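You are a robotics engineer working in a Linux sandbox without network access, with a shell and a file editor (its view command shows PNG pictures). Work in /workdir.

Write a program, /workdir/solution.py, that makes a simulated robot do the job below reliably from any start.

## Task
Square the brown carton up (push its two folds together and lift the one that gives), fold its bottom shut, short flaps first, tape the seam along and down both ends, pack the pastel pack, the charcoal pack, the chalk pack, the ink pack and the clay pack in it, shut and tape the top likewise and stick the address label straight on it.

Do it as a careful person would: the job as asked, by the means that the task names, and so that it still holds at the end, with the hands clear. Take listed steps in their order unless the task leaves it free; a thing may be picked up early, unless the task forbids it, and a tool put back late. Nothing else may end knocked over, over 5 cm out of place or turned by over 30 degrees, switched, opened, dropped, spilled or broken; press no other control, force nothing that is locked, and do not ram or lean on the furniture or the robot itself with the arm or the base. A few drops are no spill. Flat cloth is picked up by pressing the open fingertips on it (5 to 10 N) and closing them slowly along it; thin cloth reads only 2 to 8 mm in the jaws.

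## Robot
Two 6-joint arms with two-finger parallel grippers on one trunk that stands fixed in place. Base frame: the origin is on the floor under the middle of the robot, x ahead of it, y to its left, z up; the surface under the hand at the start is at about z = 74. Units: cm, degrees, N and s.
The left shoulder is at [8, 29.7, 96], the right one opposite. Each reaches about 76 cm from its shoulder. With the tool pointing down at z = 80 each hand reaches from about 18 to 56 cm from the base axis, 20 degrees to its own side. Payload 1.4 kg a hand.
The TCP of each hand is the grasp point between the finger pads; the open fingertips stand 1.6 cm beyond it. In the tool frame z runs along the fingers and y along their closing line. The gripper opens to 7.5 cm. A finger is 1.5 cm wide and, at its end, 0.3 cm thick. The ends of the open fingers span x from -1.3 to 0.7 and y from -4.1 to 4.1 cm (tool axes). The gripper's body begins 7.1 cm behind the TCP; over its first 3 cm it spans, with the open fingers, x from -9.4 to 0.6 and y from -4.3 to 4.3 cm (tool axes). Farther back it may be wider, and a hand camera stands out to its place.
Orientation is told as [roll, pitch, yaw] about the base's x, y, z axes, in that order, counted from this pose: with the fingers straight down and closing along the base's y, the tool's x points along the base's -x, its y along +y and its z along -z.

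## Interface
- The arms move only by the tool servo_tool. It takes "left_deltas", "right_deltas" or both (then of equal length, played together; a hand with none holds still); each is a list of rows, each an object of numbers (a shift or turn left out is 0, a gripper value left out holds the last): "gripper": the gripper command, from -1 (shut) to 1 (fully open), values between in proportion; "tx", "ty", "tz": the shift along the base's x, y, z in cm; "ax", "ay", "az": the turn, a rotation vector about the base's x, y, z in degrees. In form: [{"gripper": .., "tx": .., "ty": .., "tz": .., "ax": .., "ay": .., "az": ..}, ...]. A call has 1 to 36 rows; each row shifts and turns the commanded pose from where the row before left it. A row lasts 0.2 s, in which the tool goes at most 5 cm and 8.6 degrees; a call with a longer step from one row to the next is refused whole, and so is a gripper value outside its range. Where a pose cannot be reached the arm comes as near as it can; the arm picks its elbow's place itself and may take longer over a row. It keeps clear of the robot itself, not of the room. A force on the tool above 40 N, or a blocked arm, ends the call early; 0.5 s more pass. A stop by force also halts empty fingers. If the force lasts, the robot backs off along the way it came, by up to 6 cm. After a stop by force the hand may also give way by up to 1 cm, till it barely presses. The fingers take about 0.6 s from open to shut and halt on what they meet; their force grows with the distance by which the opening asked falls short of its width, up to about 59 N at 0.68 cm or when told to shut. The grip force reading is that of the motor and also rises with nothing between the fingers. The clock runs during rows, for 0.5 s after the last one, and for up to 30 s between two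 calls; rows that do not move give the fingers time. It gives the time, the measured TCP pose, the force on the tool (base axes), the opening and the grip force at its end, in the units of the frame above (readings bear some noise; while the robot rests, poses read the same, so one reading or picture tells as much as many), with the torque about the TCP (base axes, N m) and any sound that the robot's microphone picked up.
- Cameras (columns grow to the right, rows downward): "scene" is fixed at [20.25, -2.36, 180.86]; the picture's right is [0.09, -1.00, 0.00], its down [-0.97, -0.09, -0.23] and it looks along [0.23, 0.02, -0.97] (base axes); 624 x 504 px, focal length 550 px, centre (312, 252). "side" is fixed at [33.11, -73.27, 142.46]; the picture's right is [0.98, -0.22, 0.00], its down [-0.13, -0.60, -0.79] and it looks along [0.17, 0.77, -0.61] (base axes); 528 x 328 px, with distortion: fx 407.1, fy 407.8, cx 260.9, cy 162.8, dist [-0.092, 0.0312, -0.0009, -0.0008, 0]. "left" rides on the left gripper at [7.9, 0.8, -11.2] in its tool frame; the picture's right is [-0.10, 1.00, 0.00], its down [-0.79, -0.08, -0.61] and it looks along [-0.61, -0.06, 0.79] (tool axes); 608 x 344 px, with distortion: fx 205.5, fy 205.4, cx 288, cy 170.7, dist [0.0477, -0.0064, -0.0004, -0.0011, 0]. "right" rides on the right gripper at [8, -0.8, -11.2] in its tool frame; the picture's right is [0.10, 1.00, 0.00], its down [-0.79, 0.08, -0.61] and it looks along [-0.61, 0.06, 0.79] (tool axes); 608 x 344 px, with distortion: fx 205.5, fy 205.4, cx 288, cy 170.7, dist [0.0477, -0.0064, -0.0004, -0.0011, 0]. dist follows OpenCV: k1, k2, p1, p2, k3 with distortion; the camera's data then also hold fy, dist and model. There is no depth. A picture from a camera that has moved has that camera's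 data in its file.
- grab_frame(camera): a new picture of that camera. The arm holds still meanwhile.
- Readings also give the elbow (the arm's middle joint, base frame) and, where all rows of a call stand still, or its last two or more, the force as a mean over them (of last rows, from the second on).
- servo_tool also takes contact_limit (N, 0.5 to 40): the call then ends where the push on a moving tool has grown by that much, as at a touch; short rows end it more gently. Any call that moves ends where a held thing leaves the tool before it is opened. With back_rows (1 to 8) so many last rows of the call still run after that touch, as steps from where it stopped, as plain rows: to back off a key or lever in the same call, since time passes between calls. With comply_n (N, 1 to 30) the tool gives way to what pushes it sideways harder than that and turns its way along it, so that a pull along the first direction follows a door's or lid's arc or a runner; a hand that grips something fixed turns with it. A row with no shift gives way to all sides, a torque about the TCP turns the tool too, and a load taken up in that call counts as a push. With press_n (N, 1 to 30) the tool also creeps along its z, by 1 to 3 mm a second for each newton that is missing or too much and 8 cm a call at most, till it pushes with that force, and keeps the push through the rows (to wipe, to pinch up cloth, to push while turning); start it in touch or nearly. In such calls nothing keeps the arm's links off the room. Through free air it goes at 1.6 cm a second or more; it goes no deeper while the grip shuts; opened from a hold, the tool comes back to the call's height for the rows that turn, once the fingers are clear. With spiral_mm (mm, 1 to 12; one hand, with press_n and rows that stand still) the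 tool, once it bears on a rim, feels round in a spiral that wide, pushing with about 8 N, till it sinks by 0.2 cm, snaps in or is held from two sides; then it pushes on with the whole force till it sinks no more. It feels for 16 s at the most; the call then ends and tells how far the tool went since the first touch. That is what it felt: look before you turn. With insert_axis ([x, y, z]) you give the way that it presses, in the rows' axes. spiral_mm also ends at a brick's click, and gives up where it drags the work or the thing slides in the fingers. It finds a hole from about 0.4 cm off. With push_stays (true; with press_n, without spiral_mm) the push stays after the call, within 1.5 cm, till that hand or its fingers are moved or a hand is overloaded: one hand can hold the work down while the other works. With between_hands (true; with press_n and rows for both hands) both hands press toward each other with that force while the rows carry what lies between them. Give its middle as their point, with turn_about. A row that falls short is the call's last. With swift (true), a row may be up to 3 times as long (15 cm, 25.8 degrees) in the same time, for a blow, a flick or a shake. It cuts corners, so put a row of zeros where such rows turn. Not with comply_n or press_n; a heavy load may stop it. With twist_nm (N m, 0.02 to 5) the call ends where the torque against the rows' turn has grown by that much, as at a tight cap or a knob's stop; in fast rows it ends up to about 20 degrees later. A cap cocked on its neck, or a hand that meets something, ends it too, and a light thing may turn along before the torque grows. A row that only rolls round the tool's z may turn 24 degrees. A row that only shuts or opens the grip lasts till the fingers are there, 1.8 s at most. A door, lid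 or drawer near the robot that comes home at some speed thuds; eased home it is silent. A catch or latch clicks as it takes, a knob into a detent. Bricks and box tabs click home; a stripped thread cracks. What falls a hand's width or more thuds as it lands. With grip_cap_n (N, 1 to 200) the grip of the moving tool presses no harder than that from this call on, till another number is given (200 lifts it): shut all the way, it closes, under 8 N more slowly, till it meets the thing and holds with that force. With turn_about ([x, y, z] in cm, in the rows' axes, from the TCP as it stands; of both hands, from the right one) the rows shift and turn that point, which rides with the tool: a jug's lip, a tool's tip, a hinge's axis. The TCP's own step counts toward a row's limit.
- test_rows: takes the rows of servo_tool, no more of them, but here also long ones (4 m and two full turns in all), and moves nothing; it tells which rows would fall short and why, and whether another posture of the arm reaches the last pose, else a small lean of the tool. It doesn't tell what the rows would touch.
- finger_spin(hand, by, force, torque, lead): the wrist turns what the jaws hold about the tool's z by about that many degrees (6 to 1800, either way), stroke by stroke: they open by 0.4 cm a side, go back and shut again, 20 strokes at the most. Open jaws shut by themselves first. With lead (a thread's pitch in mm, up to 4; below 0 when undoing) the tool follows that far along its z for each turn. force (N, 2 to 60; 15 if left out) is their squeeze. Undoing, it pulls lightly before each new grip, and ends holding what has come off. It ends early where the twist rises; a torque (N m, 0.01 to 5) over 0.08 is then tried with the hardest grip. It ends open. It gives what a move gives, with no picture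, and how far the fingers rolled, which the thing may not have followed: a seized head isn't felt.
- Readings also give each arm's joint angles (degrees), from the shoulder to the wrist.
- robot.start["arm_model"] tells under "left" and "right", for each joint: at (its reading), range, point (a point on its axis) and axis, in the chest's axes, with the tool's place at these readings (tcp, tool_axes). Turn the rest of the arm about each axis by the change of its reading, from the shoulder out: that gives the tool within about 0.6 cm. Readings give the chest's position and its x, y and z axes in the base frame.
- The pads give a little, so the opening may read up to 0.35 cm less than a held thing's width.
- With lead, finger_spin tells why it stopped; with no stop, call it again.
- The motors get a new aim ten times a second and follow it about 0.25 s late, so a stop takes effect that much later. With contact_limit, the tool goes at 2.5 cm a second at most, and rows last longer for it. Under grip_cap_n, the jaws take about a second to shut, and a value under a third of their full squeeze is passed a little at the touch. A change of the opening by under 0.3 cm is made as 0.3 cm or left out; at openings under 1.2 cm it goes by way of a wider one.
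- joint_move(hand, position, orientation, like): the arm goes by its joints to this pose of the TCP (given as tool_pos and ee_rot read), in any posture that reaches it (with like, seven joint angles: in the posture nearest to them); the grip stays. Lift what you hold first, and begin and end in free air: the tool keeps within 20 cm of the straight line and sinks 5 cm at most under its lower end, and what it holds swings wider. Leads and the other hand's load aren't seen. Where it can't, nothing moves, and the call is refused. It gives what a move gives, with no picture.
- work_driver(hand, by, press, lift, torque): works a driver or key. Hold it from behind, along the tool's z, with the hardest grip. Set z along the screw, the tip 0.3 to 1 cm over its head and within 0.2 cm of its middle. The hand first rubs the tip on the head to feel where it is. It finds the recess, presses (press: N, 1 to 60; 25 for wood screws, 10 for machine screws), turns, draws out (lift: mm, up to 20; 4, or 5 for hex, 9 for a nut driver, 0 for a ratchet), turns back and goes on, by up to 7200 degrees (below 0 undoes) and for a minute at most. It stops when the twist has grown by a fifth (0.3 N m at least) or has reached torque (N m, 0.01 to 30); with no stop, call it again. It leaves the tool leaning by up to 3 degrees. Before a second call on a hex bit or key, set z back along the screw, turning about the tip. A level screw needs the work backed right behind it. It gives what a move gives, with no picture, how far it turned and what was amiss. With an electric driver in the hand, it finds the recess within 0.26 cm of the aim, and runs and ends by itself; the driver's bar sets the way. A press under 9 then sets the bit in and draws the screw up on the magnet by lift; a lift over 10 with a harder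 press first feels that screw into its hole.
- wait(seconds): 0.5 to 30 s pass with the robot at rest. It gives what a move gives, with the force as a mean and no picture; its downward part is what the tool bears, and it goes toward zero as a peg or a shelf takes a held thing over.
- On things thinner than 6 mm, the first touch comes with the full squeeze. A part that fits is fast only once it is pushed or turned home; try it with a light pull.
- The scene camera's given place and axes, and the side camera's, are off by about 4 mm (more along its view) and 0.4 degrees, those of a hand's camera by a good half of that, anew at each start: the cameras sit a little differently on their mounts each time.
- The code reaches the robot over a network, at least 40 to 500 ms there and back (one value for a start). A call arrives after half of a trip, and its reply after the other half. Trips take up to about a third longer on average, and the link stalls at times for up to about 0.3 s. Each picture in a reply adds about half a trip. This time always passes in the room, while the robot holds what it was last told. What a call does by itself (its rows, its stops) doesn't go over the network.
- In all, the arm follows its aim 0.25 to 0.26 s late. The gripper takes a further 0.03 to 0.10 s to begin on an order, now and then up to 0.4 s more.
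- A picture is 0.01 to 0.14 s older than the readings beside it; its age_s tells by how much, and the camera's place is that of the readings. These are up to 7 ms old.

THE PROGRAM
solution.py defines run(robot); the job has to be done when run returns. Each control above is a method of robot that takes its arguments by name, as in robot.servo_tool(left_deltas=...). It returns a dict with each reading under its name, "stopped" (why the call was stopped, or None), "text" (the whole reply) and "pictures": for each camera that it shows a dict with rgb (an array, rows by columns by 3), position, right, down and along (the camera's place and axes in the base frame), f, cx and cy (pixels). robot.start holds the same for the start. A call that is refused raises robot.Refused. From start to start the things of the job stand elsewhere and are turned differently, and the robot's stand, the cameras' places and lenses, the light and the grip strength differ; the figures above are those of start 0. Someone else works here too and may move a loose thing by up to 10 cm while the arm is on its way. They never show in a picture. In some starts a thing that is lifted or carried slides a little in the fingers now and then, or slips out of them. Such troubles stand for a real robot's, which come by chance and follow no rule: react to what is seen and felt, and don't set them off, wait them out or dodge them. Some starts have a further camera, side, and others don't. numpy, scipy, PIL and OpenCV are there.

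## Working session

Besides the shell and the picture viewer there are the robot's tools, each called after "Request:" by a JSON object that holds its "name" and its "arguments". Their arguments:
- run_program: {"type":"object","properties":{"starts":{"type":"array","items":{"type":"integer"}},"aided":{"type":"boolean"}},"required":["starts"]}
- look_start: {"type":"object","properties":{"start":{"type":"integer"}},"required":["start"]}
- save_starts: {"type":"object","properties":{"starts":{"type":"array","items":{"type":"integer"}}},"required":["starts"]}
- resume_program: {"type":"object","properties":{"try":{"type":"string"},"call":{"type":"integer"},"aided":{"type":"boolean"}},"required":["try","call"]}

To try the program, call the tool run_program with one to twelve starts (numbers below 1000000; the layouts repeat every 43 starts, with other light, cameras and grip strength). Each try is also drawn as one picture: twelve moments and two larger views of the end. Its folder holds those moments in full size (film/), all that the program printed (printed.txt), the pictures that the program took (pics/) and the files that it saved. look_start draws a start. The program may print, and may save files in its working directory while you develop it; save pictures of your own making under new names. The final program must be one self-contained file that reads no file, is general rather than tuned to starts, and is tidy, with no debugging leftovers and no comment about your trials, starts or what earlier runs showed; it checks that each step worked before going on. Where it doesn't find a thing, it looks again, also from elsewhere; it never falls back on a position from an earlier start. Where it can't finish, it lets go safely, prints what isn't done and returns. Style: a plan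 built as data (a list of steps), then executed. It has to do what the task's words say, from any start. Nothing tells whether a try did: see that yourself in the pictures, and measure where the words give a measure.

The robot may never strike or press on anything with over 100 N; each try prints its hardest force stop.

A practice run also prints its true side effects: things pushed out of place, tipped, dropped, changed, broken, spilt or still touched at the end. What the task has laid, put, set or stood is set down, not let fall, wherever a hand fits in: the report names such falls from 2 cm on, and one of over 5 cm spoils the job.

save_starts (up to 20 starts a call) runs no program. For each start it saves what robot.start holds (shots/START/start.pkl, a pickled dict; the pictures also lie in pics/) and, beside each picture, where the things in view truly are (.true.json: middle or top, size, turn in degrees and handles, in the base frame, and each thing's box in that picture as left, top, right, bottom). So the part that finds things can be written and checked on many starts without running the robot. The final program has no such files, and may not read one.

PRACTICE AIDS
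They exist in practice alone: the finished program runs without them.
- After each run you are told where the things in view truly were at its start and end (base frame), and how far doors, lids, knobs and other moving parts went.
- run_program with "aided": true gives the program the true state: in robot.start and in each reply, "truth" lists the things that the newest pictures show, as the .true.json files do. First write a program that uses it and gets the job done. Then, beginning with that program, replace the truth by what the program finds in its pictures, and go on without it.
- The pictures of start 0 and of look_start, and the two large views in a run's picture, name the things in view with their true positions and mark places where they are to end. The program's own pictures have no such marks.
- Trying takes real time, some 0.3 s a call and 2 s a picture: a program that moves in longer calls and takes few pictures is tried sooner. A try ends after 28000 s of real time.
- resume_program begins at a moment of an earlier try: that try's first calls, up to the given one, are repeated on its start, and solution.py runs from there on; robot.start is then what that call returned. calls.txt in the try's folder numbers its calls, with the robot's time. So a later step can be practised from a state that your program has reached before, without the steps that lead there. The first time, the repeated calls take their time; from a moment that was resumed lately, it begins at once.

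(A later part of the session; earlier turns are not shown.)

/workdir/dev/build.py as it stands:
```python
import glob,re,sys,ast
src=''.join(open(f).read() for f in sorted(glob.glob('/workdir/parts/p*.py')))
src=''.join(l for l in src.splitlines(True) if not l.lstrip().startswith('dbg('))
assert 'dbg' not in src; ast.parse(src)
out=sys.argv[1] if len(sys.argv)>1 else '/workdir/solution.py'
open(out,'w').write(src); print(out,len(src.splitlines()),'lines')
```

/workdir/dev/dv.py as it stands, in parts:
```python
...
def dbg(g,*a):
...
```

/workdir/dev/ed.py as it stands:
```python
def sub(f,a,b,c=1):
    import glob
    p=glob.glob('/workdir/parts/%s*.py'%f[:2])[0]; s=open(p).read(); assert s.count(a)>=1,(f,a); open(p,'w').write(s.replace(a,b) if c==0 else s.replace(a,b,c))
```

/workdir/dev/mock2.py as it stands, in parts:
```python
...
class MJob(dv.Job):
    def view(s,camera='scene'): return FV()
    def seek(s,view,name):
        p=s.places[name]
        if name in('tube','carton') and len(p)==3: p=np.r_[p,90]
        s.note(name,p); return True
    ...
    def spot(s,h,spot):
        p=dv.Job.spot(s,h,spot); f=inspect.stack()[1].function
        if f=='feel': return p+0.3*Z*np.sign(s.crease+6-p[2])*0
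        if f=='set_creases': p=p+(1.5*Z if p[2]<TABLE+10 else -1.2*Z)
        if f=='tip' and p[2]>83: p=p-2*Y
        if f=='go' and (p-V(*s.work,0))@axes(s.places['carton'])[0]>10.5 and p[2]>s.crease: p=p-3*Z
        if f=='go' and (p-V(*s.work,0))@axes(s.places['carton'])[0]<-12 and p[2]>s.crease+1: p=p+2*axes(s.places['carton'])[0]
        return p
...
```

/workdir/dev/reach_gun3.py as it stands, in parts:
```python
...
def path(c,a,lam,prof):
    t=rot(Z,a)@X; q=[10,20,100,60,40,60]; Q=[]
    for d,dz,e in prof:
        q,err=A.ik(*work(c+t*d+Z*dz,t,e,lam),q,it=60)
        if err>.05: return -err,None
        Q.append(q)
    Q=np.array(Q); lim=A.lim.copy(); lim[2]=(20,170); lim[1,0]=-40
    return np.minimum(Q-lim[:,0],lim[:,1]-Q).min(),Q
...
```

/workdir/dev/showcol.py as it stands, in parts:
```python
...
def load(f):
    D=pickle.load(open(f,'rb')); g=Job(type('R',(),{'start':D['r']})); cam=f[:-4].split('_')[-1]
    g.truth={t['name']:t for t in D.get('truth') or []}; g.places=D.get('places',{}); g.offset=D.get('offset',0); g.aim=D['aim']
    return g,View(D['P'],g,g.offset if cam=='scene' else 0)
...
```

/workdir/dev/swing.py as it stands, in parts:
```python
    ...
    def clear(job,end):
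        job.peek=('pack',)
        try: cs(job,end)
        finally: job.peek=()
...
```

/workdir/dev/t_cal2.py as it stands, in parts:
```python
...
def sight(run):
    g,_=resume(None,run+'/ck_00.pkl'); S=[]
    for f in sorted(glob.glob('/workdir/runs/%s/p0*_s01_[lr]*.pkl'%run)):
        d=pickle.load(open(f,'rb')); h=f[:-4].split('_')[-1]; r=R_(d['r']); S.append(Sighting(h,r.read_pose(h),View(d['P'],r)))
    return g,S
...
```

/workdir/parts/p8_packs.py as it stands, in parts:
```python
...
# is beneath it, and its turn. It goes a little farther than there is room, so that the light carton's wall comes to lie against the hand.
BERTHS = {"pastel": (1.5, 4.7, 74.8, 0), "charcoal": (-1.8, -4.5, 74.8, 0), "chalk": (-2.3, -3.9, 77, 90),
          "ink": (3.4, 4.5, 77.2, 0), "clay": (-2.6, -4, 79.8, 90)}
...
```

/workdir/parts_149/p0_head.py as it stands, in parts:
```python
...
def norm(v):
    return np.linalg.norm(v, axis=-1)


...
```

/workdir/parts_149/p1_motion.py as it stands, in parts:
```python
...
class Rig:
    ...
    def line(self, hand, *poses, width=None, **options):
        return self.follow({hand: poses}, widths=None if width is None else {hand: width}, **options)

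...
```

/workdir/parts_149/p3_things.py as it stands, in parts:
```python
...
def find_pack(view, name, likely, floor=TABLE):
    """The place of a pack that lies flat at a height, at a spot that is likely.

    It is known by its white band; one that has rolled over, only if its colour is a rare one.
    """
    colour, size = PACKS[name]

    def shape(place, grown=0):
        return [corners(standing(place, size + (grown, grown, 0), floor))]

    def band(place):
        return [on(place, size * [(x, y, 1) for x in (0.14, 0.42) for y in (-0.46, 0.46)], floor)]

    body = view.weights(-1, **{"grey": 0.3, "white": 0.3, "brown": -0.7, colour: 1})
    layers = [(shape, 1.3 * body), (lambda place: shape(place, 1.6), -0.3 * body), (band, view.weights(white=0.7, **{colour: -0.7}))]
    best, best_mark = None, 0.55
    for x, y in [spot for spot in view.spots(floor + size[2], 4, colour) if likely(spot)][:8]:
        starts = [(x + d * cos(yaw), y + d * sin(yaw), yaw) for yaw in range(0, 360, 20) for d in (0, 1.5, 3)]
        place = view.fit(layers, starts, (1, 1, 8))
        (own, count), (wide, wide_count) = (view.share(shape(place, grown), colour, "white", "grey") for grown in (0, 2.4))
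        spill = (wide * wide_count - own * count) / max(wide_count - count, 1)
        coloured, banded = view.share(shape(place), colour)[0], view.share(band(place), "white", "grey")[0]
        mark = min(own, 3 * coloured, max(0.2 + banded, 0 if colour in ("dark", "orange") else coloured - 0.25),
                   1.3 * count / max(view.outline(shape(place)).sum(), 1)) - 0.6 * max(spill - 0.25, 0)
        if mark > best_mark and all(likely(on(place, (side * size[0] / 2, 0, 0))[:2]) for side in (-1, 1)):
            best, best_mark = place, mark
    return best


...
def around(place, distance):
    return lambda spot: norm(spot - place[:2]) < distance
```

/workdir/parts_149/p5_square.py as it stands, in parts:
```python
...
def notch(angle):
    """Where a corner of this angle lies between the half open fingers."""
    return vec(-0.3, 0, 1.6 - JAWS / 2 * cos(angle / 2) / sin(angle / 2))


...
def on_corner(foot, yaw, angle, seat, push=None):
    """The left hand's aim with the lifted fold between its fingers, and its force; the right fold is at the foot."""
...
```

View /workdir/v/m.png

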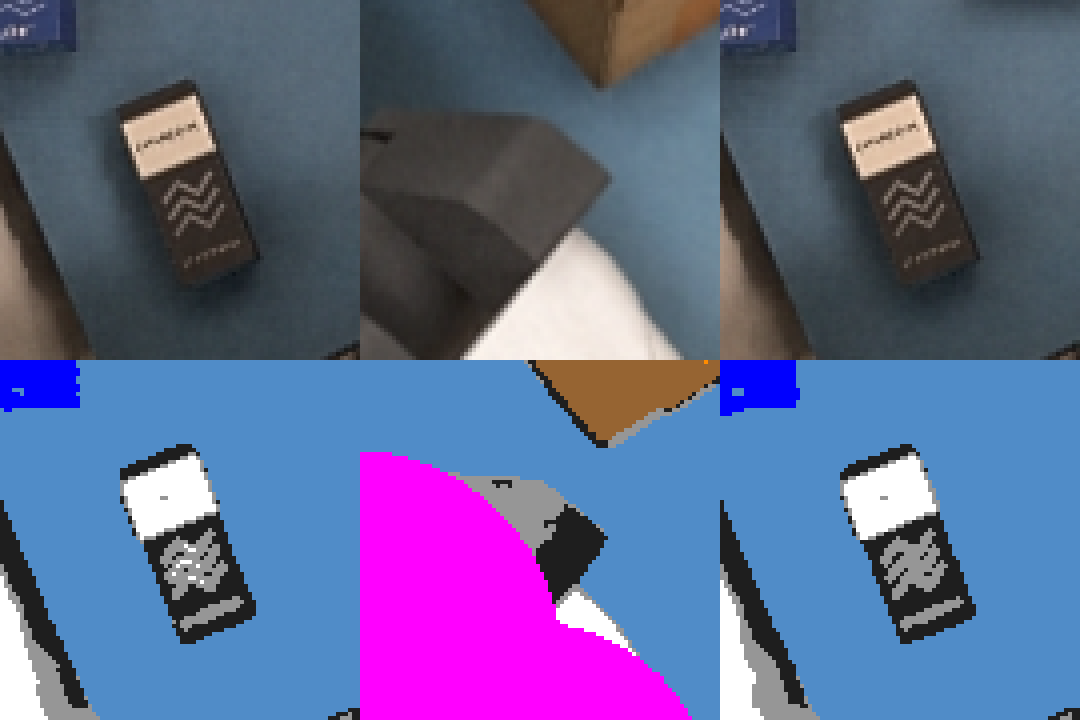

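```bash
cd /workdir/dev && export OMP_NUM_THREADS=1 && cat > e.py <<'E'
from ed import sub
sub('p3','''    best, best_mark = None, 0.55
    for x, y in [spot for spot in view.spots(floor + size[2], 4, colour) if likely(spot)][:8]:
''','''    best, best_mark, palettes = None, least, [(colour,)] + [(colour, "grey"), (colour, "grey", "white")] * (colour == "dark")
    spots = [spot for palette in palettes for spot in list(filter(likely, view.spots(floor + size[2], 4, *palette)))[:8]]
    for x, y in [spot for i, spot in enumerate(spots) if all(norm(spot - earlier) > 2 for earlier in spots[:i])]:
''')
sub('p3','def find_pack(view, name, likely, floor=TABLE):','def find_pack(view, name, likely, floor=TABLE, least=0.55):')
sub('p3','''all(likely(on(place, (side * size[0] / 2, 0, 0))[:2]) for side in (-1, 1)):''','''all(likely(on(place, size * (0.5, 0.33, 0) * way)[:2]) for way in (X, -X, Y, -Y)):''')
E
python3 e.py; cat > t2.py <<'E'
from dv import *
import dv, vw, inspect, time
src=inspect.getsource(find_pack).replace("        if mark > best_mark","        if all(likely(on(place, size * (0.5, 0.33, 0) * way)[:2]) for way in (X, -X, Y, -Y)): C.append((mark,place))\n        if mark > best_mark")
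dv.C=[]; exec(src,dv.__dict__); dv.dbg=lambda *a: None
seen=set(); n=0; t0=time.time()
for d in sorted(glob.glob('/workdir/runs/1[2-5]?_start*'),reverse=True):
    s=d.split('start')[1]
    if s in seen or not os.path.exists(d+'/ck_00.pkl'): continue
    seen.add(s)
    g,_=pickle.load(open(d+'/ck_00.pkl','rb')); g.lost=set(); true=g.places['charcoal']; out=[]
    for f in sorted(glob.glob(d+'/p*_s00_scene.pkl'))[:1]+sorted(glob.glob(d+'/p*_s0?_side.pkl'))[:1]+sorted(glob.glob(d+'/p*_s07_scene.pkl'))[:1]:
        v=vw.load(f)[0]; dv.C.clear(); g.seek(v,'charcoal')
        T=max([m for m,p in dv.C if norm(p[:2]-true[:2])<3],default=0); F=max([(m,tuple(p[:2].round().astype(int).tolist())) for m,p in dv.C if norm(p[:2]-true[:2])>6],default=(0,()))
        out.append('%s T%.2f F%.2f%s'%(f.split('_',2)[2][-13:-4],T,F[0],F[1] if F[0]>0.45 else '')); n+=1
    print(s,true[:2].round(),' | '.join(out),flush=True)
    if time.time()-t0>300: break
print(n,(time.time()-t0)/n)
E
python3 t2.py
```

```text
121 [29. 35.] s00_scene T0.88 F0.12 | s07_scene T0.88 F0.00
115 [44. 36.] s00_scene T0.87 F0.07 | s07_scene T0.86 F0.07
112 [48. 35.] s00_scene T0.90 F0.04 | s07_scene T0.90 F0.09
106 [50. 43.] s00_scene T0.93 F0.05 | s07_scene T0.93 F0.06
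105 [29. 35.] s00_scene T0.92 F0.03 | s06_side T0.00 F0.08 | s07_scene T0.93 F0.07
103 [28. 34.] s00_scene T0.88 F0.06 | s07_scene T0.87 F0.06
102 [45. 35.] s00_scene T0.87 F0.00 | s07_scene T0.87 F0.00
101 [38. 38.] s00_scene T0.93 F0.00 | s00_side T0.00 F0.07 | s07_scene T0.47 F0.05
111 [41. 35.] s00_scene T0.84 F0.01 | s00_side T0.68 F0.01 | s07_scene T0.84 F0.16
107 [63. 44.] s00_scene T0.89 F0.05 | s07_scene T0.87 F0.17
104 [32. 46.] s00_scene T0.87 F0.00 | s07_scene T0.85 F0.04
97 [62. 36.] s00_scene T0.84 F0.10 | s07_scene T0.85 F0.20
94 [25. 36.] s00_scene T0.88 F0.37 | s07_scene T0.84 F0.34
86 [43. 32.] s00_scene T0.86 F0.06 | s07_scene T0.86 F0.09
100 [30. 37.] s00_scene T0.90 F0.08 | s07_scene T0.90 F0.21
82 [31. 37.] s00_scene T0.88 F0.06 | s07_scene T0.87 F0.20
81 [40. 37.] s00_scene T0.93 F0.11 | s07_scene T0.93 F0.10
77 [34. 43.] s00_scene T0.90 F0.03 | s00_side T0.00 F-0.09 | s07_scene T0.89 F0.05
73 [28. 29.] s00_scene T0.86 F0.06 | s07_scene T0.87 F0.09
59 [44. 36.] s00_scene T0.83 F0.00 | s07_scene T0.83 F0.03
50 [49. 25.] s00_scene T0.88 F0.05 | s07_scene T0.88 F0.11
46 [29. 37.] s00_scene T0.94 F0.40 | s07_scene T0.92 F0.03
45 [26. 37.] s00_scene T0.89 F0.05 | s07_scene T0.81 F0.16
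113 [43. 24.] s00_scene T0.91 F0.03 | s07_scene T0.91 F0.04
110 [45. 43.] s00_scene T0.86 F0.04 | s07_scene T0.87 F0.04
109 [30. 39.] s00_scene T0.91 F0.04 | s07_scene T0.89 F0.03
108 [26.  5.] s00_scene T0.62 F0.79(54, 22) | s07_scene T0.00 F0.70(54, 23)
76 [36. 31.] s00_scene T0.91 F0.02 | s07_scene T0.91 F0.02
75 [37. 35.] s00_scene T0.91 F-0.13 | s07_scene T0.90 F0.31
74 [33. 39.] s00_scene T0.66 F0.13 | s07_scene T0.63 F0.11
72 [43. 37.] s00_scene T0.86 F0.06 | s07_scene T0.86 F0.05
71 [40. 36.] s00_scene T0.89 F0.04 | s07_scene T0.89 F0.06
70 [43. 24.] s00_scene T0.86 F0.03 | s07_scene T0.86 F0.03
68 [41. 36.] s00_scene T0.85 F0.03 | s07_scene T0.85 F0.12
67 [45. 43.] s00_scene T0.89 F0.05 | s07_scene T0.89 F0.12
74 4.21023488366926
```

```bash
cd /workdir && awk 'NR>=55 && NR<=135 {printf "%s:%s:%s ", $1,$2,substr($4,1,4)}' runs/148_start120/calls.txt; echo; grep -h -A8 " leant " runs/150_start10[1-3]/log.txt | cut -c1-110 | grep -E "leant|tipping|bent"
```

```text
55:119.1:serv 56:120.9:serv 57:122.6:serv 58:123.9:serv 59:124.5:grab 60:128.6:serv 61:132.4:serv 62:132.6:grab 63:135.1:serv 64:138.0:serv 65:139.7:serv 66:141.2:serv 67:144.3:serv 68:145.5:serv 69:146.8:serv 70:148.1:serv 71:149.0:serv 72:150.7:serv 73:152.4:serv 74:153.3:join 75:156.8:serv 76:157.7:join 77:161.0:serv 78:161.2:grab 79:164.8:serv 80:169.1:serv 81:169.2:grab 82:171.3:serv 83:172.6:serv 84:174.3:serv 85:176.2:serv 86:178.7:serv 87:182.8:serv 88:183.0:grab 89:190.1:grab 90:194.0:serv 91:197.5:serv 92:197.7:grab 93:200.2:serv 94:203.3:serv 95:205.2:serv 96:206.7:serv 97:209.9:serv 98:211.2:serv 99:213.0:serv 100:215.9:serv 101:217.6:serv 102:218.6:serv 103:218.8:grab 104:220.9:serv 105:222.6:serv 106:223.7:serv 107:224.8:serv 108:226.6:serv 109:228.3:serv 110:231.6:serv 111:232.9:serv 112:234.7:serv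 113:235.9:serv 114:237.2:serv 115:238.5:serv 116:239.6:serv 117:240.5:serv 118:242.0:serv 119:245.8:serv 120:248.2:serv 121:249.5:serv 122:250.8:serv 123:252.3:serv 124:253.6:serv 125:254.7:serv 126:255.8:serv 127:256.9:serv 128:257.9:serv 129:259.1:serv 130:279.9:wait 131:283.4:serv 132:283.5:grab 133:289.0:serv 134:289.2:grab 135:291.6:serv 
[94 t160] leant [ 0.2  0.5 17.1] 
[95 t161] tipping 0 [-0.1  0.3 15.5] [-1.1 -0.4  4.3] 
[96 t162] tipping 2 [-0.1 -2.1 15. ] [-1.8  0.6  3.6] 
[97 t163] tipping 3.5 [-0.8 -2.5 12.5] [-1.2  0.1  1.4] 
[98 t165] tipping 4.5 [-0.8 -2.8 11.1] [-0.2  1.6  5.2] 
[99 t185] bent [-0.8 -2.8 11. ] 
[100 t176] leant [ 0.1  0.2 17. ] 
[101 t178] tipping 0 [ 0.   0.1 15.4] [-1.   0.3  6. ] 
[102 t179] tipping 2 [-0.1 -2.4 15. ] [-2.6  0.9  3.9] 
[103 t180] tipping 3.5 [-0.1 -4.  14.5] [-1.4  0.9  3.9] 
[104 t181] tipping 4.5 [-1.  -3.4 11.5] [-1.   1.6  0.9] 
[105 t202] bent [-1.  -3.4 11.5] 
[125 t220] leant [ 0.   0.7 17. ] 
[126 t221] tipping 0 [ 0.2  0.2 15.2] [-0.2 -0.1  5.6] 
[127 t222] tipping 2 [-0.9 -1.3 13.2] [-1.2  0.3  0.5] 
[128 t223] tipping 3.5 [-1.2 -1.1 11. ] [-2.5  3.9  4. ] 
[129 t244] bent [-1.2 -1.2 11. ] 
```

```bash
cd /workdir/dev && export OMP_NUM_THREADS=1 && cat > e.py <<'E'
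from ed import sub
sub('p3','floor=TABLE, least=0.55):','floor=TABLE, doubt=lambda place: 0):')
sub('p3','palettes = None, least, [','palettes = None, 0.55, [')
sub('p3','- 0.6 * max(spill - 0.25, 0)\n','- 0.6 * max(spill - 0.25, 0) - doubt(place)\n')
sub('p4','find_pack(view, name, partial(self.on_table, name))','find_pack(view, name, partial(self.on_table, name), TABLE, partial(self.doubt, name))')
sub('p4','''    def seek(self, view, name):''','''    def doubt(self, name, place):
        """The robot's own parts can pass for the dark pack, so that has to be seen more clearly where it is not expected."""
        expected = name in self.places and around(self.places[name], 13)(place[:2])
        return 0 if expected or PACKS[name][0] != "dark" else max(0.18 - 0.09 * self.failures, 0)

    def seek(self, view, name):''')
sub('p4','''        doubts = {"wall": 1 if''','''        slack = {"wall": 1 if''')
sub('p4','> -doubts[key] for key in doubts.keys()','> -slack[key] for key in slack.keys()')
sub('p5','''    job.line("left", *[on_corner(foot, 90, angle, 3, 1.5)[0] for angle in (105, 120, 132)], speed=2, spin=4)
''','''    if job.line("left", *[on_corner(foot, 90, angle, 3, 1.5)[0] for angle in (105, 120, 132)], speed=2, spin=4, may_stop=True):
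        dbg(job, "stopped at", job.spot("left", notch(132)) - foot, "truth")
        job.line("left", *[on_corner(foot, 90, angle, 2, 1.5)[0] for angle in (115, 130)], speed=1, spin=3, may_stop=True)
''')
sub('p5','45, 6), speed=1.2, spin=4, hold=1)','45, 6), speed=1.2, spin=4, hold=1, may_stop=True)')
E
python3 e.py; cd ..; python3 dev/build.py && python3 dev/lint.py solution.py | tail -8; cd dev; python3 mock2.py 3 7 2>&1 | tail -3; ls ../runs/150_start105/film
```

```text
/workdir/solution.py 2654 lines
unused def run
unused attr back 29
longest line 140 over 140: 0
3 f18 W[41  0] |29 lay_label:mr 0.8 t1012
7 f23 W[41  0] t1020
00_0s.png
01_25s.png
02_47s.png
03_77s.png
04_90s.png
05_115s.png
06_141s.png
07_176s.png
08_198s.png
09_222s.png
10_263s.png
11_319s.png
```

Request:
{"name": "run_program", "arguments": {"starts": [129,130,131,132,133,134,135,136,137,138,139,140]}}

```text
start 129: the program ran to its end; ended at 1455 s after 796 calls; force stops 0; side effects: none; picture: runs/151_start129/film.png
truly, at the start (base frame, cm): brown carton middle [40.0, 3.1, 74.2], turned -71.0 degrees; pastel pack middle [39.6, 21.8, 75.2], turned 4.0 degrees; brown carton inside top [35.7, 1.7, 81.8], turned -71.0 degrees; charcoal pack middle [43.1, 32.9, 75.1], turned -98.0 degrees; chalk pack middle [54.7, 28.4, 75.4], turned 76.0 degrees; ink pack middle [65.8, 21.6, 76.0], turned -104.0 degrees; clay pack middle [65.0, 12.6, 75.2], turned 78.0 degrees; address label middle [71.5, -22.8, 81.5], turned -119.0 degrees; brown carton left bottom flap middle [30.8, 3.7, 74.8], turned to 0.0 degrees (shut 90.0, open 0.0); brown carton front bottom flap middle [31.5, 0.2, 74.2], turned to 0.0 degrees (shut 90.0, open 0.0); brown carton back bottom flap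 middle [36.4, -13.9, 75.1], turned to 0.0 degrees (shut 90.0, open 0.0); brown carton left wall middle [38.8, 6.4, 74.8], turned to 2.0 degrees (shut 90.0, open 0.0); brown carton back wall middle [44.8, -11.1, 75.1], turned to 178.0 degrees (shut 90.0, open 0.0); brown carton right wall middle [45.9, -14.4, 74.4], turned to 2.0 degrees (shut 90.0, open 0.0); brown carton left top flap middle [46.9, 9.2, 74.8], turned to 0.0 degrees (shut 90.0, open 0.0); brown carton front top flap middle [48.4, 6.0, 74.2], turned to 0.0 degrees (shut 90.0, open 0.0)
truly, at the end (base frame, cm): brown carton middle [33.6, 0.8, 79.2], turned 78.0 degrees; address label middle [39.1, -0.7, 84.5], turned -13.0 degrees; brown carton front top flap middle [37.3, 0.0, 84.3], turned to 90.5 degrees (shut 90.0, open 0.0); brown carton right top flap middle [42.6, 6.5, 83.7], turned to 92.7 degrees (shut 90.0, open 0.0); brown carton left top flap middle [39.6, -7.9, 83.7], turned to 93.6 degrees (shut 90.0, open 0.0); brown carton front bottom flap middle [37.3, 0.0, 74.2], turned to 90.0 degrees (shut 90.0, open 0.0); brown carton right wall middle [43.4, 10.3, 79.2], turned to 89.3 degrees (shut 90.0, open 0.0); brown carton back top flap middle [44.9, -1.4, 84.3], turned to 90.4 degrees (shut 90.0, open 0.0); brown carton right bottom flap middle [42.6, 6.5, 74.5], turned to 89.7 degrees (shut 90.0, open 0.0); brown carton left wall middle [38.8, -11.6, 79.2], turned to 89.3 degrees (shut 90.0, open 0.0); brown carton back bottom flap middle [44.9, -1.4, 74.2], turned to 90.0 degrees (shut 90.0, open 0.0); brown carton back wall middle [48.6, -2.2, 79.2], turned to 90.7 degrees (shut 90.0, open 0.0); red tape gun middle [45.4, -34.8, 76.9], turned 1.0 degrees
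truly, parts that move: brown carton left bottom flap turns from 90 (shut) to 0 (open) degrees: 0 at the start, 0 to 167.9 on the way, 89.7 at the end; brown carton front bottom flap turns from 90 (shut) to 0 (open) degrees: 0 at the start, -15.2 to 91 on the way, 90 at the end; brown carton back bottom flap turns from 90 (shut) to 0 (open) degrees: 0 at the start, -1.7 to 90.9 on the way, 90 at the end; brown carton left wall turns from 90 (shut) to 0 (open) degrees: 2 at the start, 2 to 135 on the way, 89.3 at the end; brown carton back wall turns from 90 (shut) to 0 (open) degrees: 178 at the start, 45 to 178 on the way, 90.7 at the end; brown carton right wall turns from 90 (shut) to 0 (open) degrees: 2 at the start, 2 to 94.7 on the way, 89.3 at the end; brown carton left top flap turns from 90 (shut) to 0 (open) degrees: 0 at the start, -4.7 to 159.4 on the way, 93.6 at the end; brown carton front top flap turns from 90 (shut) to 0 (open) degrees: 0 at the start, -0.9 to 90.6 on the way, 90.5 at the end
The carton is packed, taped and labelled.

start 130: the program ran to its end; ended at 1372 s after 804 calls; force stops 0; side effects: none; picture: runs/151_start130/film.png
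truly, at the start (base frame, cm): brown carton middle [36.3, 5.3, 74.2], turned -88.0 degrees; pastel pack middle [41.8, 23.8, 75.2], turned -161.0 degrees; brown carton inside top [31.8, 5.2, 81.8], turned -88.0 degrees; charcoal pack middle [30.2, 28.5, 75.1], turned -49.0 degrees; chalk pack middle [58.7, 2.9, 75.4], turned -140.0 degrees; ink pack middle [55.4, 37.0, 76.0], turned 120.0 degrees; clay pack middle [51.9, 22.9, 75.2], turned -14.0 degrees; address label middle [65.6, -23.7, 81.5], turned -78.0 degrees; brown carton back bottom flap middle [27.8, -9.9, 75.1], turned to 0.0 degrees (shut 90.0, open 0.0); brown carton front bottom flap middle [27.4, 5.0, 74.2], turned to 0.0 degrees (shut 90.0, open 0.0); brown carton right bottom flap middle [28.3, -13.4, 74.4], turned to -0.0 degrees (shut 90.0, open 0.0); brown carton back wall middle [36.7, -9.7, 75.1], turned to 178.0 degrees (shut 90.0, open 0.0); brown carton left bottom flap middle [27.7, 8.6, 74.8], turned to 0.0 degrees (shut 90.0, open 0.0); brown carton right wall middle [36.8, -13.2, 74.4], turned to 2.0 degrees (shut 90.0, open 0.0); brown carton left wall middle [36.2, 8.8, 74.8], turned to 2.0 degrees (shut 90.0, open 0.0); brown carton left top flap middle [44.7, 9.1, 74.8], turned to 0.0 degrees (shut 90.0, open 0.0)
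truly, at the end (base frame, cm): brown carton middle [32.3, 0.9, 79.2], turned 79.0 degrees; pastel pack middle [42.9, -0.3, 75.8], turned 169.0 degrees; brown carton inside top [39.8, -0.6, 74.8], turned 79.0 degrees; charcoal pack middle [36.4, 0.1, 75.8], turned 170.0 degrees; chalk pack middle [36.5, 0.2, 78.4], turned -101.0 degrees; ink pack middle [43.8, -0.8, 78.9], turned -7.0 degrees; clay pack middle [36.2, 0.4, 80.9], turned -101.0 degrees; address label middle [37.4, -0.4, 84.5], turned -11.0 degrees; brown carton front top flap middle [36.0, 0.2, 84.3], turned to 90.4 degrees (shut 90.0, open 0.0); brown carton right top flap middle [41.3, 6.8, 83.8], turned to 92.4 degrees (shut 90.0, open 0.0); brown carton left top flap middle [38.3, -7.6, 83.6], turned to 94.9 degrees (shut 90.0, open 0.0); brown carton front bottom flap middle [36.0, 0.2, 74.2], turned to 90.0 degrees (shut 90.0, open 0.0); brown carton right wall middle [42.0, 10.6, 79.2], turned to 88.5 degrees (shut 90.0, open 0.0); brown carton back top flap middle [43.7, -0.9, 84.3], turned to 90.3 degrees (shut 90.0, open 0.0); brown carton right bottom flap middle [41.3, 6.8, 74.5], turned to 89.7 degrees (shut 90.0, open 0.0); brown carton left wall middle [37.7, -11.4, 79.2], turned to 88.5 degrees (shut 90.0, open 0.0)
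truly, parts that move: brown carton back bottom flap turns from 90 (shut) to 0 (open) degrees: 0 at the start, -0.7 to 90.5 on the way, 90 at the end; brown carton front bottom flap turns from 90 (shut) to 0 (open) degrees: 0 at the start, -14.2 to 90.7 on the way, 90 at the end; brown carton right bottom flap turns from 90 (shut) to 0 (open) degrees: -0 at the start, -1.4 to 158.5 on the way, 89.7 at the end; brown carton back wall turns from 90 (shut) to 0 (open) degrees: 178 at the start, 45 to 178 on the way, 91.5 at the end; brown carton left bottom flap turns from 90 (shut) to 0 (open) degrees: 0 at the start, 0 to 168.4 on the way, 89.7 at the end; brown carton right wall turns from 90 (shut) to 0 (open) degrees: 2 at the start, 2 to 104.5 on the way, 88.5 at the end; brown carton left wall turns from 90 (shut) to 0 (open) degrees: 2 at the start, 2 to 135 on the way, 88.5 at the end; brown carton left top flap turns from 90 (shut) to 0 (open) degrees: 0 at the start, -1.3 to 161.3 on the way, 94.9 at the end
The carton is packed, taped and labelled.

start 131: the program ran to its end; ended at 1303 s after 764 calls; force stops 0; side effects: none; picture: runs/151_start131/film.png
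truly, at the start (base frame, cm): brown carton middle [35.4, 7.2, 74.2], turned -86.0 degrees; pastel pack middle [27.0, 27.7, 75.2], turned -130.0 degrees; brown carton inside top [30.9, 7.0, 81.8], turned -86.0 degrees; charcoal pack middle [26.5, 37.1, 75.1], turned -88.0 degrees; chalk pack middle [54.3, 11.7, 75.4], turned -12.0 degrees; ink pack middle [40.9, 32.5, 76.0], turned 134.0 degrees; clay pack middle [53.9, 24.5, 75.2], turned 114.0 degrees; address label middle [60.7, -26.3, 81.5], turned -79.0 degrees; brown carton back bottom flap middle [27.4, -8.3, 75.1], turned to 0.0 degrees (shut 90.0, open 0.0); brown carton back wall middle [36.3, -7.7, 75.1], turned to 178.0 degrees (shut 90.0, open 0.0); brown carton front bottom flap middle [26.5, 6.7, 74.2], turned to 0.0 degrees (shut 90.0, open 0.0); brown carton left bottom flap middle [26.7, 10.2, 74.8], turned to 0.0 degrees (shut 90.0, open 0.0); brown carton back top flap middle [45.2, -7.2, 75.1], turned to 0.0 degrees (shut 90.0, open 0.0); brown carton left wall middle [35.1, 10.8, 74.8], turned to 2.0 degrees (shut 90.0, open 0.0); brown carton front top flap middle [44.2, 7.8, 74.2], turned to 0.0 degrees (shut 90.0, open 0.0); brown carton left top flap middle [43.6, 11.3, 74.8], turned to 0.0 degrees (shut 90.0, open 0.0)
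truly, at the end (base frame, cm): brown carton middle [34.2, 2.5, 79.2], turned 80.0 degrees; pastel pack middle [44.4, 0.8, 75.9], turned 170.0 degrees; brown carton inside top [41.7, 1.2, 74.8], turned 80.0 degrees; charcoal pack middle [38.1, 2.0, 75.8], turned 171.0 degrees; chalk pack middle [38.5, 1.9, 78.4], turned -100.0 degrees; ink pack middle [45.6, 0.2, 79.1], turned -11.0 degrees; address label middle [39.0, 0.9, 84.5], turned -11.0 degrees; brown carton front top flap middle [37.9, 1.8, 84.3], turned to 90.6 degrees (shut 90.0, open 0.0); brown carton right top flap middle [42.9, 8.3, 83.5], turned to 96.9 degrees (shut 90.0, open 0.0); red tape gun middle [35.4, -32.0, 76.9], turned 3.0 degrees; brown carton right wall middle [43.6, 12.1, 79.2], turned to 91.0 degrees (shut 90.0, open 0.0); brown carton front bottom flap middle [37.9, 1.8, 74.2], turned to 90.0 degrees (shut 90.0, open 0.0); brown carton left top flap middle [40.6, -6.3, 83.3], turned to 99.8 degrees (shut 90.0, open 0.0); brown carton back top flap middle [45.5, 0.3, 84.3], turned to 90.7 degrees (shut 90.0, open 0.0); yellow t-shirt middle [43.1, -52.8, 77.2], its own corners (two of the hem, then the upper outer ends) [[43.9, -64.4, 74.2], [46.4, -50.5, 74.1], [38.4, -51.8, 74.1], [45.9, -56.8, 76.3]], the middle of its top edge [42.1, -60.8, 77.8], 20% lying open; brown carton right bottom flap middle [42.9, 8.3, 74.5], turned to 89.7 degrees (shut 90.0, open 0.0)
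truly, parts that move: brown carton back bottom flap turns from 90 (shut) to 0 (open) degrees: 0 at the start, -1.8 to 90.5 on the way, 90 at the end; brown carton back wall turns from 90 (shut) to 0 (open) degrees: 178 at the start, 45 to 178 on the way, 89 at the end; brown carton front bottom flap turns from 90 (shut) to 0 (open) degrees: 0 at the start, -14.7 to 90.7 on the way, 90 at the end; brown carton left bottom flap turns from 90 (shut) to 0 (open) degrees: 0 at the start, 0 to 164.5 on the way, 89.7 at the end; brown carton back top flap turns from 90 (shut) to 0 (open) degrees: 0 at the start, -2 to 90.8 on the way, 90.7 at the end; brown carton left wall turns from 90 (shut) to 0 (open) degrees: 2 at the start, 2 to 135 on the way, 91 at the end; brown carton front top flap turns from 90 (shut) to 0 (open) degrees: 0 at the start, -1.2 to 91 on the way, 90.6 at the end; brown carton left top flap turns from 90 (shut) to 0 (open) degrees: 0 at the start, -1.1 to 169.5 on the way, 99.8 at the end
The carton is packed, taped and labelled.

start 132: the program ran to its end; ended at 1560 s after 786 calls; force stops 0; side effects: none; picture: runs/151_start132/film.png
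truly, at the start (base frame, cm): brown carton middle [30.1, 4.8, 74.2], turned -68.0 degrees; pastel pack middle [26.0, 25.2, 75.2], turned -119.0 degrees; brown carton inside top [26.0, 3.1, 81.8], turned -68.0 degrees; charcoal pack middle [29.6, 36.9, 75.1], turned -156.0 degrees; chalk pack middle [45.2, 37.4, 75.4], turned -96.0 degrees; ink pack middle [60.6, 21.0, 76.0], turned 173.0 degrees; clay pack middle [48.9, 24.7, 75.2], turned -21.0 degrees; address label middle [60.8, -21.0, 81.5], turned -123.0 degrees; brown carton back bottom flap middle [27.5, -12.5, 75.1], turned to 0.0 degrees (shut 90.0, open 0.0); brown carton front bottom flap middle [21.9, 1.4, 74.2], turned to 0.0 degrees (shut 90.0, open 0.0); brown carton back wall middle [35.7, -9.1, 75.1], turned to 178.0 degrees (shut 90.0, open 0.0); brown carton left bottom flap middle [20.9, 4.8, 74.8], turned to 0.0 degrees (shut 90.0, open 0.0); brown carton left wall middle [28.8, 8.0, 74.8], turned to 2.0 degrees (shut 90.0, open 0.0); brown carton right bottom flap middle [29.2, -15.6, 74.4], turned to -0.0 degrees (shut 90.0, open 0.0); brown carton back top flap middle [44.0, -5.8, 75.1], turned to 0.0 degrees (shut 90.0, open 0.0); brown carton front top flap middle [38.4, 8.1, 74.2], turned to 0.0 degrees (shut 90.0, open 0.0)
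truly, at the end (base frame, cm): brown carton middle [33.2, 1.2, 79.2], turned 79.0 degrees; pastel pack middle [43.4, -0.8, 75.9], turned 169.0 degrees; brown carton inside top [40.7, -0.3, 74.8], turned 79.0 degrees; chalk pack middle [37.6, 0.9, 78.4], turned -100.0 degrees; ink pack middle [44.4, -0.9, 79.1], turned -11.0 degrees; clay pack middle [36.8, 0.7, 81.0], turned -101.0 degrees; address label middle [38.4, 0.2, 84.4], turned -13.0 degrees; brown carton front top flap middle [36.9, 0.5, 84.2], turned to 90.9 degrees (shut 90.0, open 0.0); brown carton right top flap middle [42.1, 7.0, 83.1], turned to 102.6 degrees (shut 90.0, open 0.0); brown carton left top flap middle [39.3, -7.7, 83.2], turned to 100.8 degrees (shut 90.0, open 0.0); brown carton front bottom flap middle [36.9, 0.5, 74.2], turned to 90.0 degrees (shut 90.0, open 0.0); brown carton right wall middle [42.9, 10.6, 79.2], turned to 90.7 degrees (shut 90.0, open 0.0); brown carton back top flap middle [44.4, -1.2, 84.3], turned to 90.8 degrees (shut 90.0, open 0.0); red tape gun middle [35.6, -30.0, 76.9], turned 4.0 degrees; brown carton right bottom flap middle [42.0, 6.9, 74.5], turned to 89.7 degrees (shut 90.0, open 0.0); yellow t-shirt middle [43.1, -52.8, 77.2], its own corners (two of the hem, then the upper outer ends) [[43.9, -64.4, 74.2], [46.4, -50.5, 74.1], [38.4, -51.8, 74.1], [45.9, -56.8, 76.3]], the middle of its top edge [42.1, -60.8, 77.8], 20% lying open
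truly, parts that move: brown carton back bottom flap turns from 90 (shut) to 0 (open) degrees: 0 at the start, 0 to 90.5 on the way, 90 at the end; brown carton front bottom flap turns from 90 (shut) to 0 (open) degrees: 0 at the start, -14.1 to 90.6 on the way, 90 at the end; brown carton back wall turns from 90 (shut) to 0 (open) degrees: 178 at the start, 45 to 178 on the way, 89.3 at the end; brown carton left bottom flap turns from 90 (shut) to 0 (open) degrees: 0 at the start, 0 to 155.2 on the way, 89.7 at the end; brown carton left wall turns from 90 (shut) to 0 (open) degrees: 2 at the start, 2 to 135 on the way, 90.7 at the end; brown carton right bottom flap turns from 90 (shut) to 0 (open) degrees: -0 at the start, -0.3 to 161.2 on the way, 89.7 at the end; brown carton back top flap turns from 90 (shut) to 0 (open) degrees: 0 at the start, -1.6 to 90.9 on the way, 90.8 at the end; brown carton front top flap turns from 90 (shut) to 0 (open) degrees: 0 at the start, -1.5 to 91.2 on the way, 90.9 at the end
The carton is packed, taped and labelled.

start 133: the program ran to its end; ended at 1319 s after 761 calls; force stops 0; side effects: none; picture: runs/151_start133/film.png
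truly, at the start (base frame, cm): brown carton middle [40.5, 5.5, 74.2], turned -90.0 degrees; pastel pack middle [35.9, 23.8, 75.2], turned -16.0 degrees; brown carton inside top [36.0, 5.5, 81.8], turned -90.0 degrees; charcoal pack middle [31.1, 35.8, 75.1], turned -125.0 degrees; chalk pack middle [58.0, 35.6, 75.4], turned -139.0 degrees; ink pack middle [47.5, 28.8, 76.0], turned 31.0 degrees; clay pack middle [60.2, 21.6, 75.2], turned 34.0 degrees; address label middle [64.5, -21.0, 81.5], turned -90.0 degrees; brown carton back bottom flap middle [31.6, -9.5, 75.1], turned to 0.0 degrees (shut 90.0, open 0.0); brown carton front bottom flap middle [31.6, 5.5, 74.2], turned to 0.0 degrees (shut 90.0, open 0.0); brown carton left bottom flap middle [32.0, 9.0, 74.8], turned to 0.0 degrees (shut 90.0, open 0.0); brown carton right bottom flap middle [32.0, -13.0, 74.4], turned to -0.0 degrees (shut 90.0, open 0.0); brown carton back wall middle [40.5, -9.5, 75.1], turned to 178.0 degrees (shut 90.0, open 0.0); brown carton left wall middle [40.5, 9.0, 74.8], turned to 2.0 degrees (shut 90.0, open 0.0); brown carton right wall middle [40.5, -13.0, 74.4], turned to 2.0 degrees (shut 90.0, open 0.0); brown carton back top flap middle [49.4, -9.5, 75.1], turned to 0.0 degrees (shut 90.0, open 0.0)
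truly, at the end (base frame, cm): brown carton middle [33.0, 0.8, 79.2], turned 77.0 degrees; pastel pack middle [43.7, -1.2, 75.9], turned -10.0 degrees; brown carton inside top [40.5, -0.8, 74.8], turned 77.0 degrees; charcoal pack middle [37.6, -0.3, 75.8], turned 168.0 degrees; chalk pack middle [37.7, 0.5, 78.4], turned -100.0 degrees; ink pack middle [44.3, -2.0, 79.1], turned -12.0 degrees; clay pack middle [36.6, -0.2, 80.9], turned 77.0 degrees; address label middle [38.7, -0.2, 84.5], turned -13.0 degrees; brown carton front top flap middle [36.7, 0.0, 84.3], turned to 90.5 degrees (shut 90.0, open 0.0); brown carton right top flap middle [42.3, 6.6, 83.8], turned to 91.6 degrees (shut 90.0, open 0.0); brown carton left top flap middle [38.8, -7.8, 83.3], turned to 99.7 degrees (shut 90.0, open 0.0); brown carton front bottom flap middle [36.7, 0.0, 74.2], turned to 90.0 degrees (shut 90.0, open 0.0); brown carton right wall middle [43.0, 10.4, 79.2], turned to 87.8 degrees (shut 90.0, open 0.0); brown carton back top flap middle [44.4, -1.1, 84.3], turned to 90.3 degrees (shut 90.0, open 0.0); brown carton right bottom flap middle [42.3, 6.6, 74.5], turned to 89.7 degrees (shut 90.0, open 0.0); brown carton left wall middle [38.1, -11.5, 79.2], turned to 87.8 degrees (shut 90.0, open 0.0)
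truly, parts that move: brown carton back bottom flap turns from 90 (shut) to 0 (open) degrees: 0 at the start, -1.3 to 90.6 on the way, 90 at the end; brown carton front bottom flap turns from 90 (shut) to 0 (open) degrees: 0 at the start, -15 to 90.5 on the way, 90 at the end; brown carton left bottom flap turns from 90 (shut) to 0 (open) degrees: 0 at the start, 0 to 163.9 on the way, 89.7 at the end; brown carton right bottom flap turns from 90 (shut) to 0 (open) degrees: -0 at the start, -3.4 to 166.7 on the way, 89.7 at the end; brown carton back wall turns from 90 (shut) to 0 (open) degrees: 178 at the start, 45 to 178 on the way, 92.2 at the end; brown carton left wall turns from 90 (shut) to 0 (open) degrees: 2 at the start, 2 to 135 on the way, 87.8 at the end; brown carton right wall turns from 90 (shut) to 0 (open) degrees: 2 at the start, 2 to 106.1 on the way, 87.8 at the end; brown carton back top flap turns from 90 (shut) to 0 (open) degrees: 0 at the start, -4.5 to 90.4 on the way, 90.3 at the end
The carton is packed, taped and labelled.

start 134: the program ran to its end; ended at 1572 s after 864 calls; force stops 0; side effects: none; picture: runs/151_start134/film.png
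truly, at the start (base frame, cm): brown carton middle [35.5, 5.5, 74.2], turned -90.0 degrees; pastel pack middle [22.7, 23.6, 75.2], turned -171.0 degrees; brown carton inside top [31.0, 5.5, 81.8], turned -90.0 degrees; charcoal pack middle [30.0, 22.8, 75.1], turned 177.0 degrees; chalk pack middle [53.2, 28.9, 75.4], turned 108.0 degrees; ink pack middle [53.1, 7.2, 76.0], turned 50.0 degrees; clay pack middle [53.0, 19.8, 75.2], turned 100.0 degrees; address label middle [59.5, -21.0, 81.5], turned -90.0 degrees; brown carton back bottom flap middle [26.6, -9.5, 75.1], turned to 0.0 degrees (shut 90.0, open 0.0); brown carton right bottom flap middle [27.0, -13.0, 74.4], turned to -0.0 degrees (shut 90.0, open 0.0); brown carton back wall middle [35.5, -9.5, 75.1], turned to 178.0 degrees (shut 90.0, open 0.0); brown carton left wall middle [35.5, 9.0, 74.8], turned to 2.0 degrees (shut 90.0, open 0.0); brown carton front bottom flap middle [26.6, 5.5, 74.2], turned to 0.0 degrees (shut 90.0, open 0.0); brown carton left bottom flap middle [27.0, 9.0, 74.8], turned to 0.0 degrees (shut 90.0, open 0.0); brown carton right wall middle [35.5, -13.0, 74.4], turned to 2.0 degrees (shut 90.0, open 0.0); brown carton left top flap middle [44.0, 9.0, 74.8], turned to 0.0 degrees (shut 90.0, open 0.0)
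truly, at the end (base frame, cm): brown carton middle [33.9, 2.6, 79.2], turned 76.0 degrees; address label middle [40.1, 1.5, 84.5], turned -14.0 degrees; brown carton front top flap middle [37.6, 1.7, 84.3], turned to 90.3 degrees (shut 90.0, open 0.0); brown carton right top flap middle [43.3, 8.3, 83.3], turned to 99.3 degrees (shut 90.0, open 0.0); brown carton left top flap middle [39.5, -6.0, 83.9], turned to 90.9 degrees (shut 90.0, open 0.0); brown carton front bottom flap middle [37.6, 1.7, 74.2], turned to 90.0 degrees (shut 90.0, open 0.0); brown carton right wall middle [44.0, 12.0, 79.2], turned to 87.4 degrees (shut 90.0, open 0.0); brown carton back top flap middle [45.2, 0.5, 84.3], turned to 90.4 degrees (shut 90.0, open 0.0); red tape gun middle [37.1, -29.4, 76.9], turned 3.0 degrees; yellow t-shirt middle [43.1, -52.9, 77.2], its own corners (two of the hem, then the upper outer ends) [[43.9, -64.4, 74.2], [46.4, -50.5, 74.1], [38.4, -51.8, 74.1], [45.9, -56.8, 76.3]], the middle of its top edge [42.0, -60.9, 77.8], 20% lying open; brown carton left wall middle [38.8, -9.8, 79.2], turned to 87.4 degrees (shut 90.0, open 0.0); brown carton right bottom flap middle [43.3, 8.2, 74.5], turned to 89.7 degrees (shut 90.0, open 0.0); brown carton back bottom flap middle [45.2, 0.5, 74.2], turned to 90.0 degrees (shut 90.0, open 0.0); brown carton back wall middle [49.0, -0.4, 79.2], turned to 92.6 degrees (shut 90.0, open 0.0)
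truly, parts that move: brown carton back bottom flap turns from 90 (shut) to 0 (open) degrees: 0 at the start, 0 to 90.4 on the way, 90 at the end; brown carton right bottom flap turns from 90 (shut) to 0 (open) degrees: -0 at the start, -1.7 to 156.1 on the way, 89.7 at the end; brown carton back wall turns from 90 (shut) to 0 (open) degrees: 178 at the start, 45 to 178 on the way, 92.6 at the end; brown carton left wall turns from 90 (shut) to 0 (open) degrees: 2 at the start, 2 to 135 on the way, 87.4 at the end; brown carton front bottom flap turns from 90 (shut) to 0 (open) degrees: 0 at the start, -15.4 to 90.5 on the way, 90 at the end; brown carton left bottom flap turns from 90 (shut) to 0 (open) degrees: 0 at the start, 0 to 162.6 on the way, 89.7 at the end; brown carton right wall turns from 90 (shut) to 0 (open) degrees: 2 at the start, 2 to 108.6 on the way, 87.4 at the end; brown carton left top flap turns from 90 (shut) to 0 (open) degrees: 0 at the start, -1.5 to 154.6 on the way, 90.9 at the end
Could not fold the bottom's far long flap: the fingers slid off the far flap
The carton is packed, taped and labelled.

start 135: the program ran to its end; ended at 1488 s after 882 calls; force stops 0; side effects: none; picture: runs/151_start135/film.png
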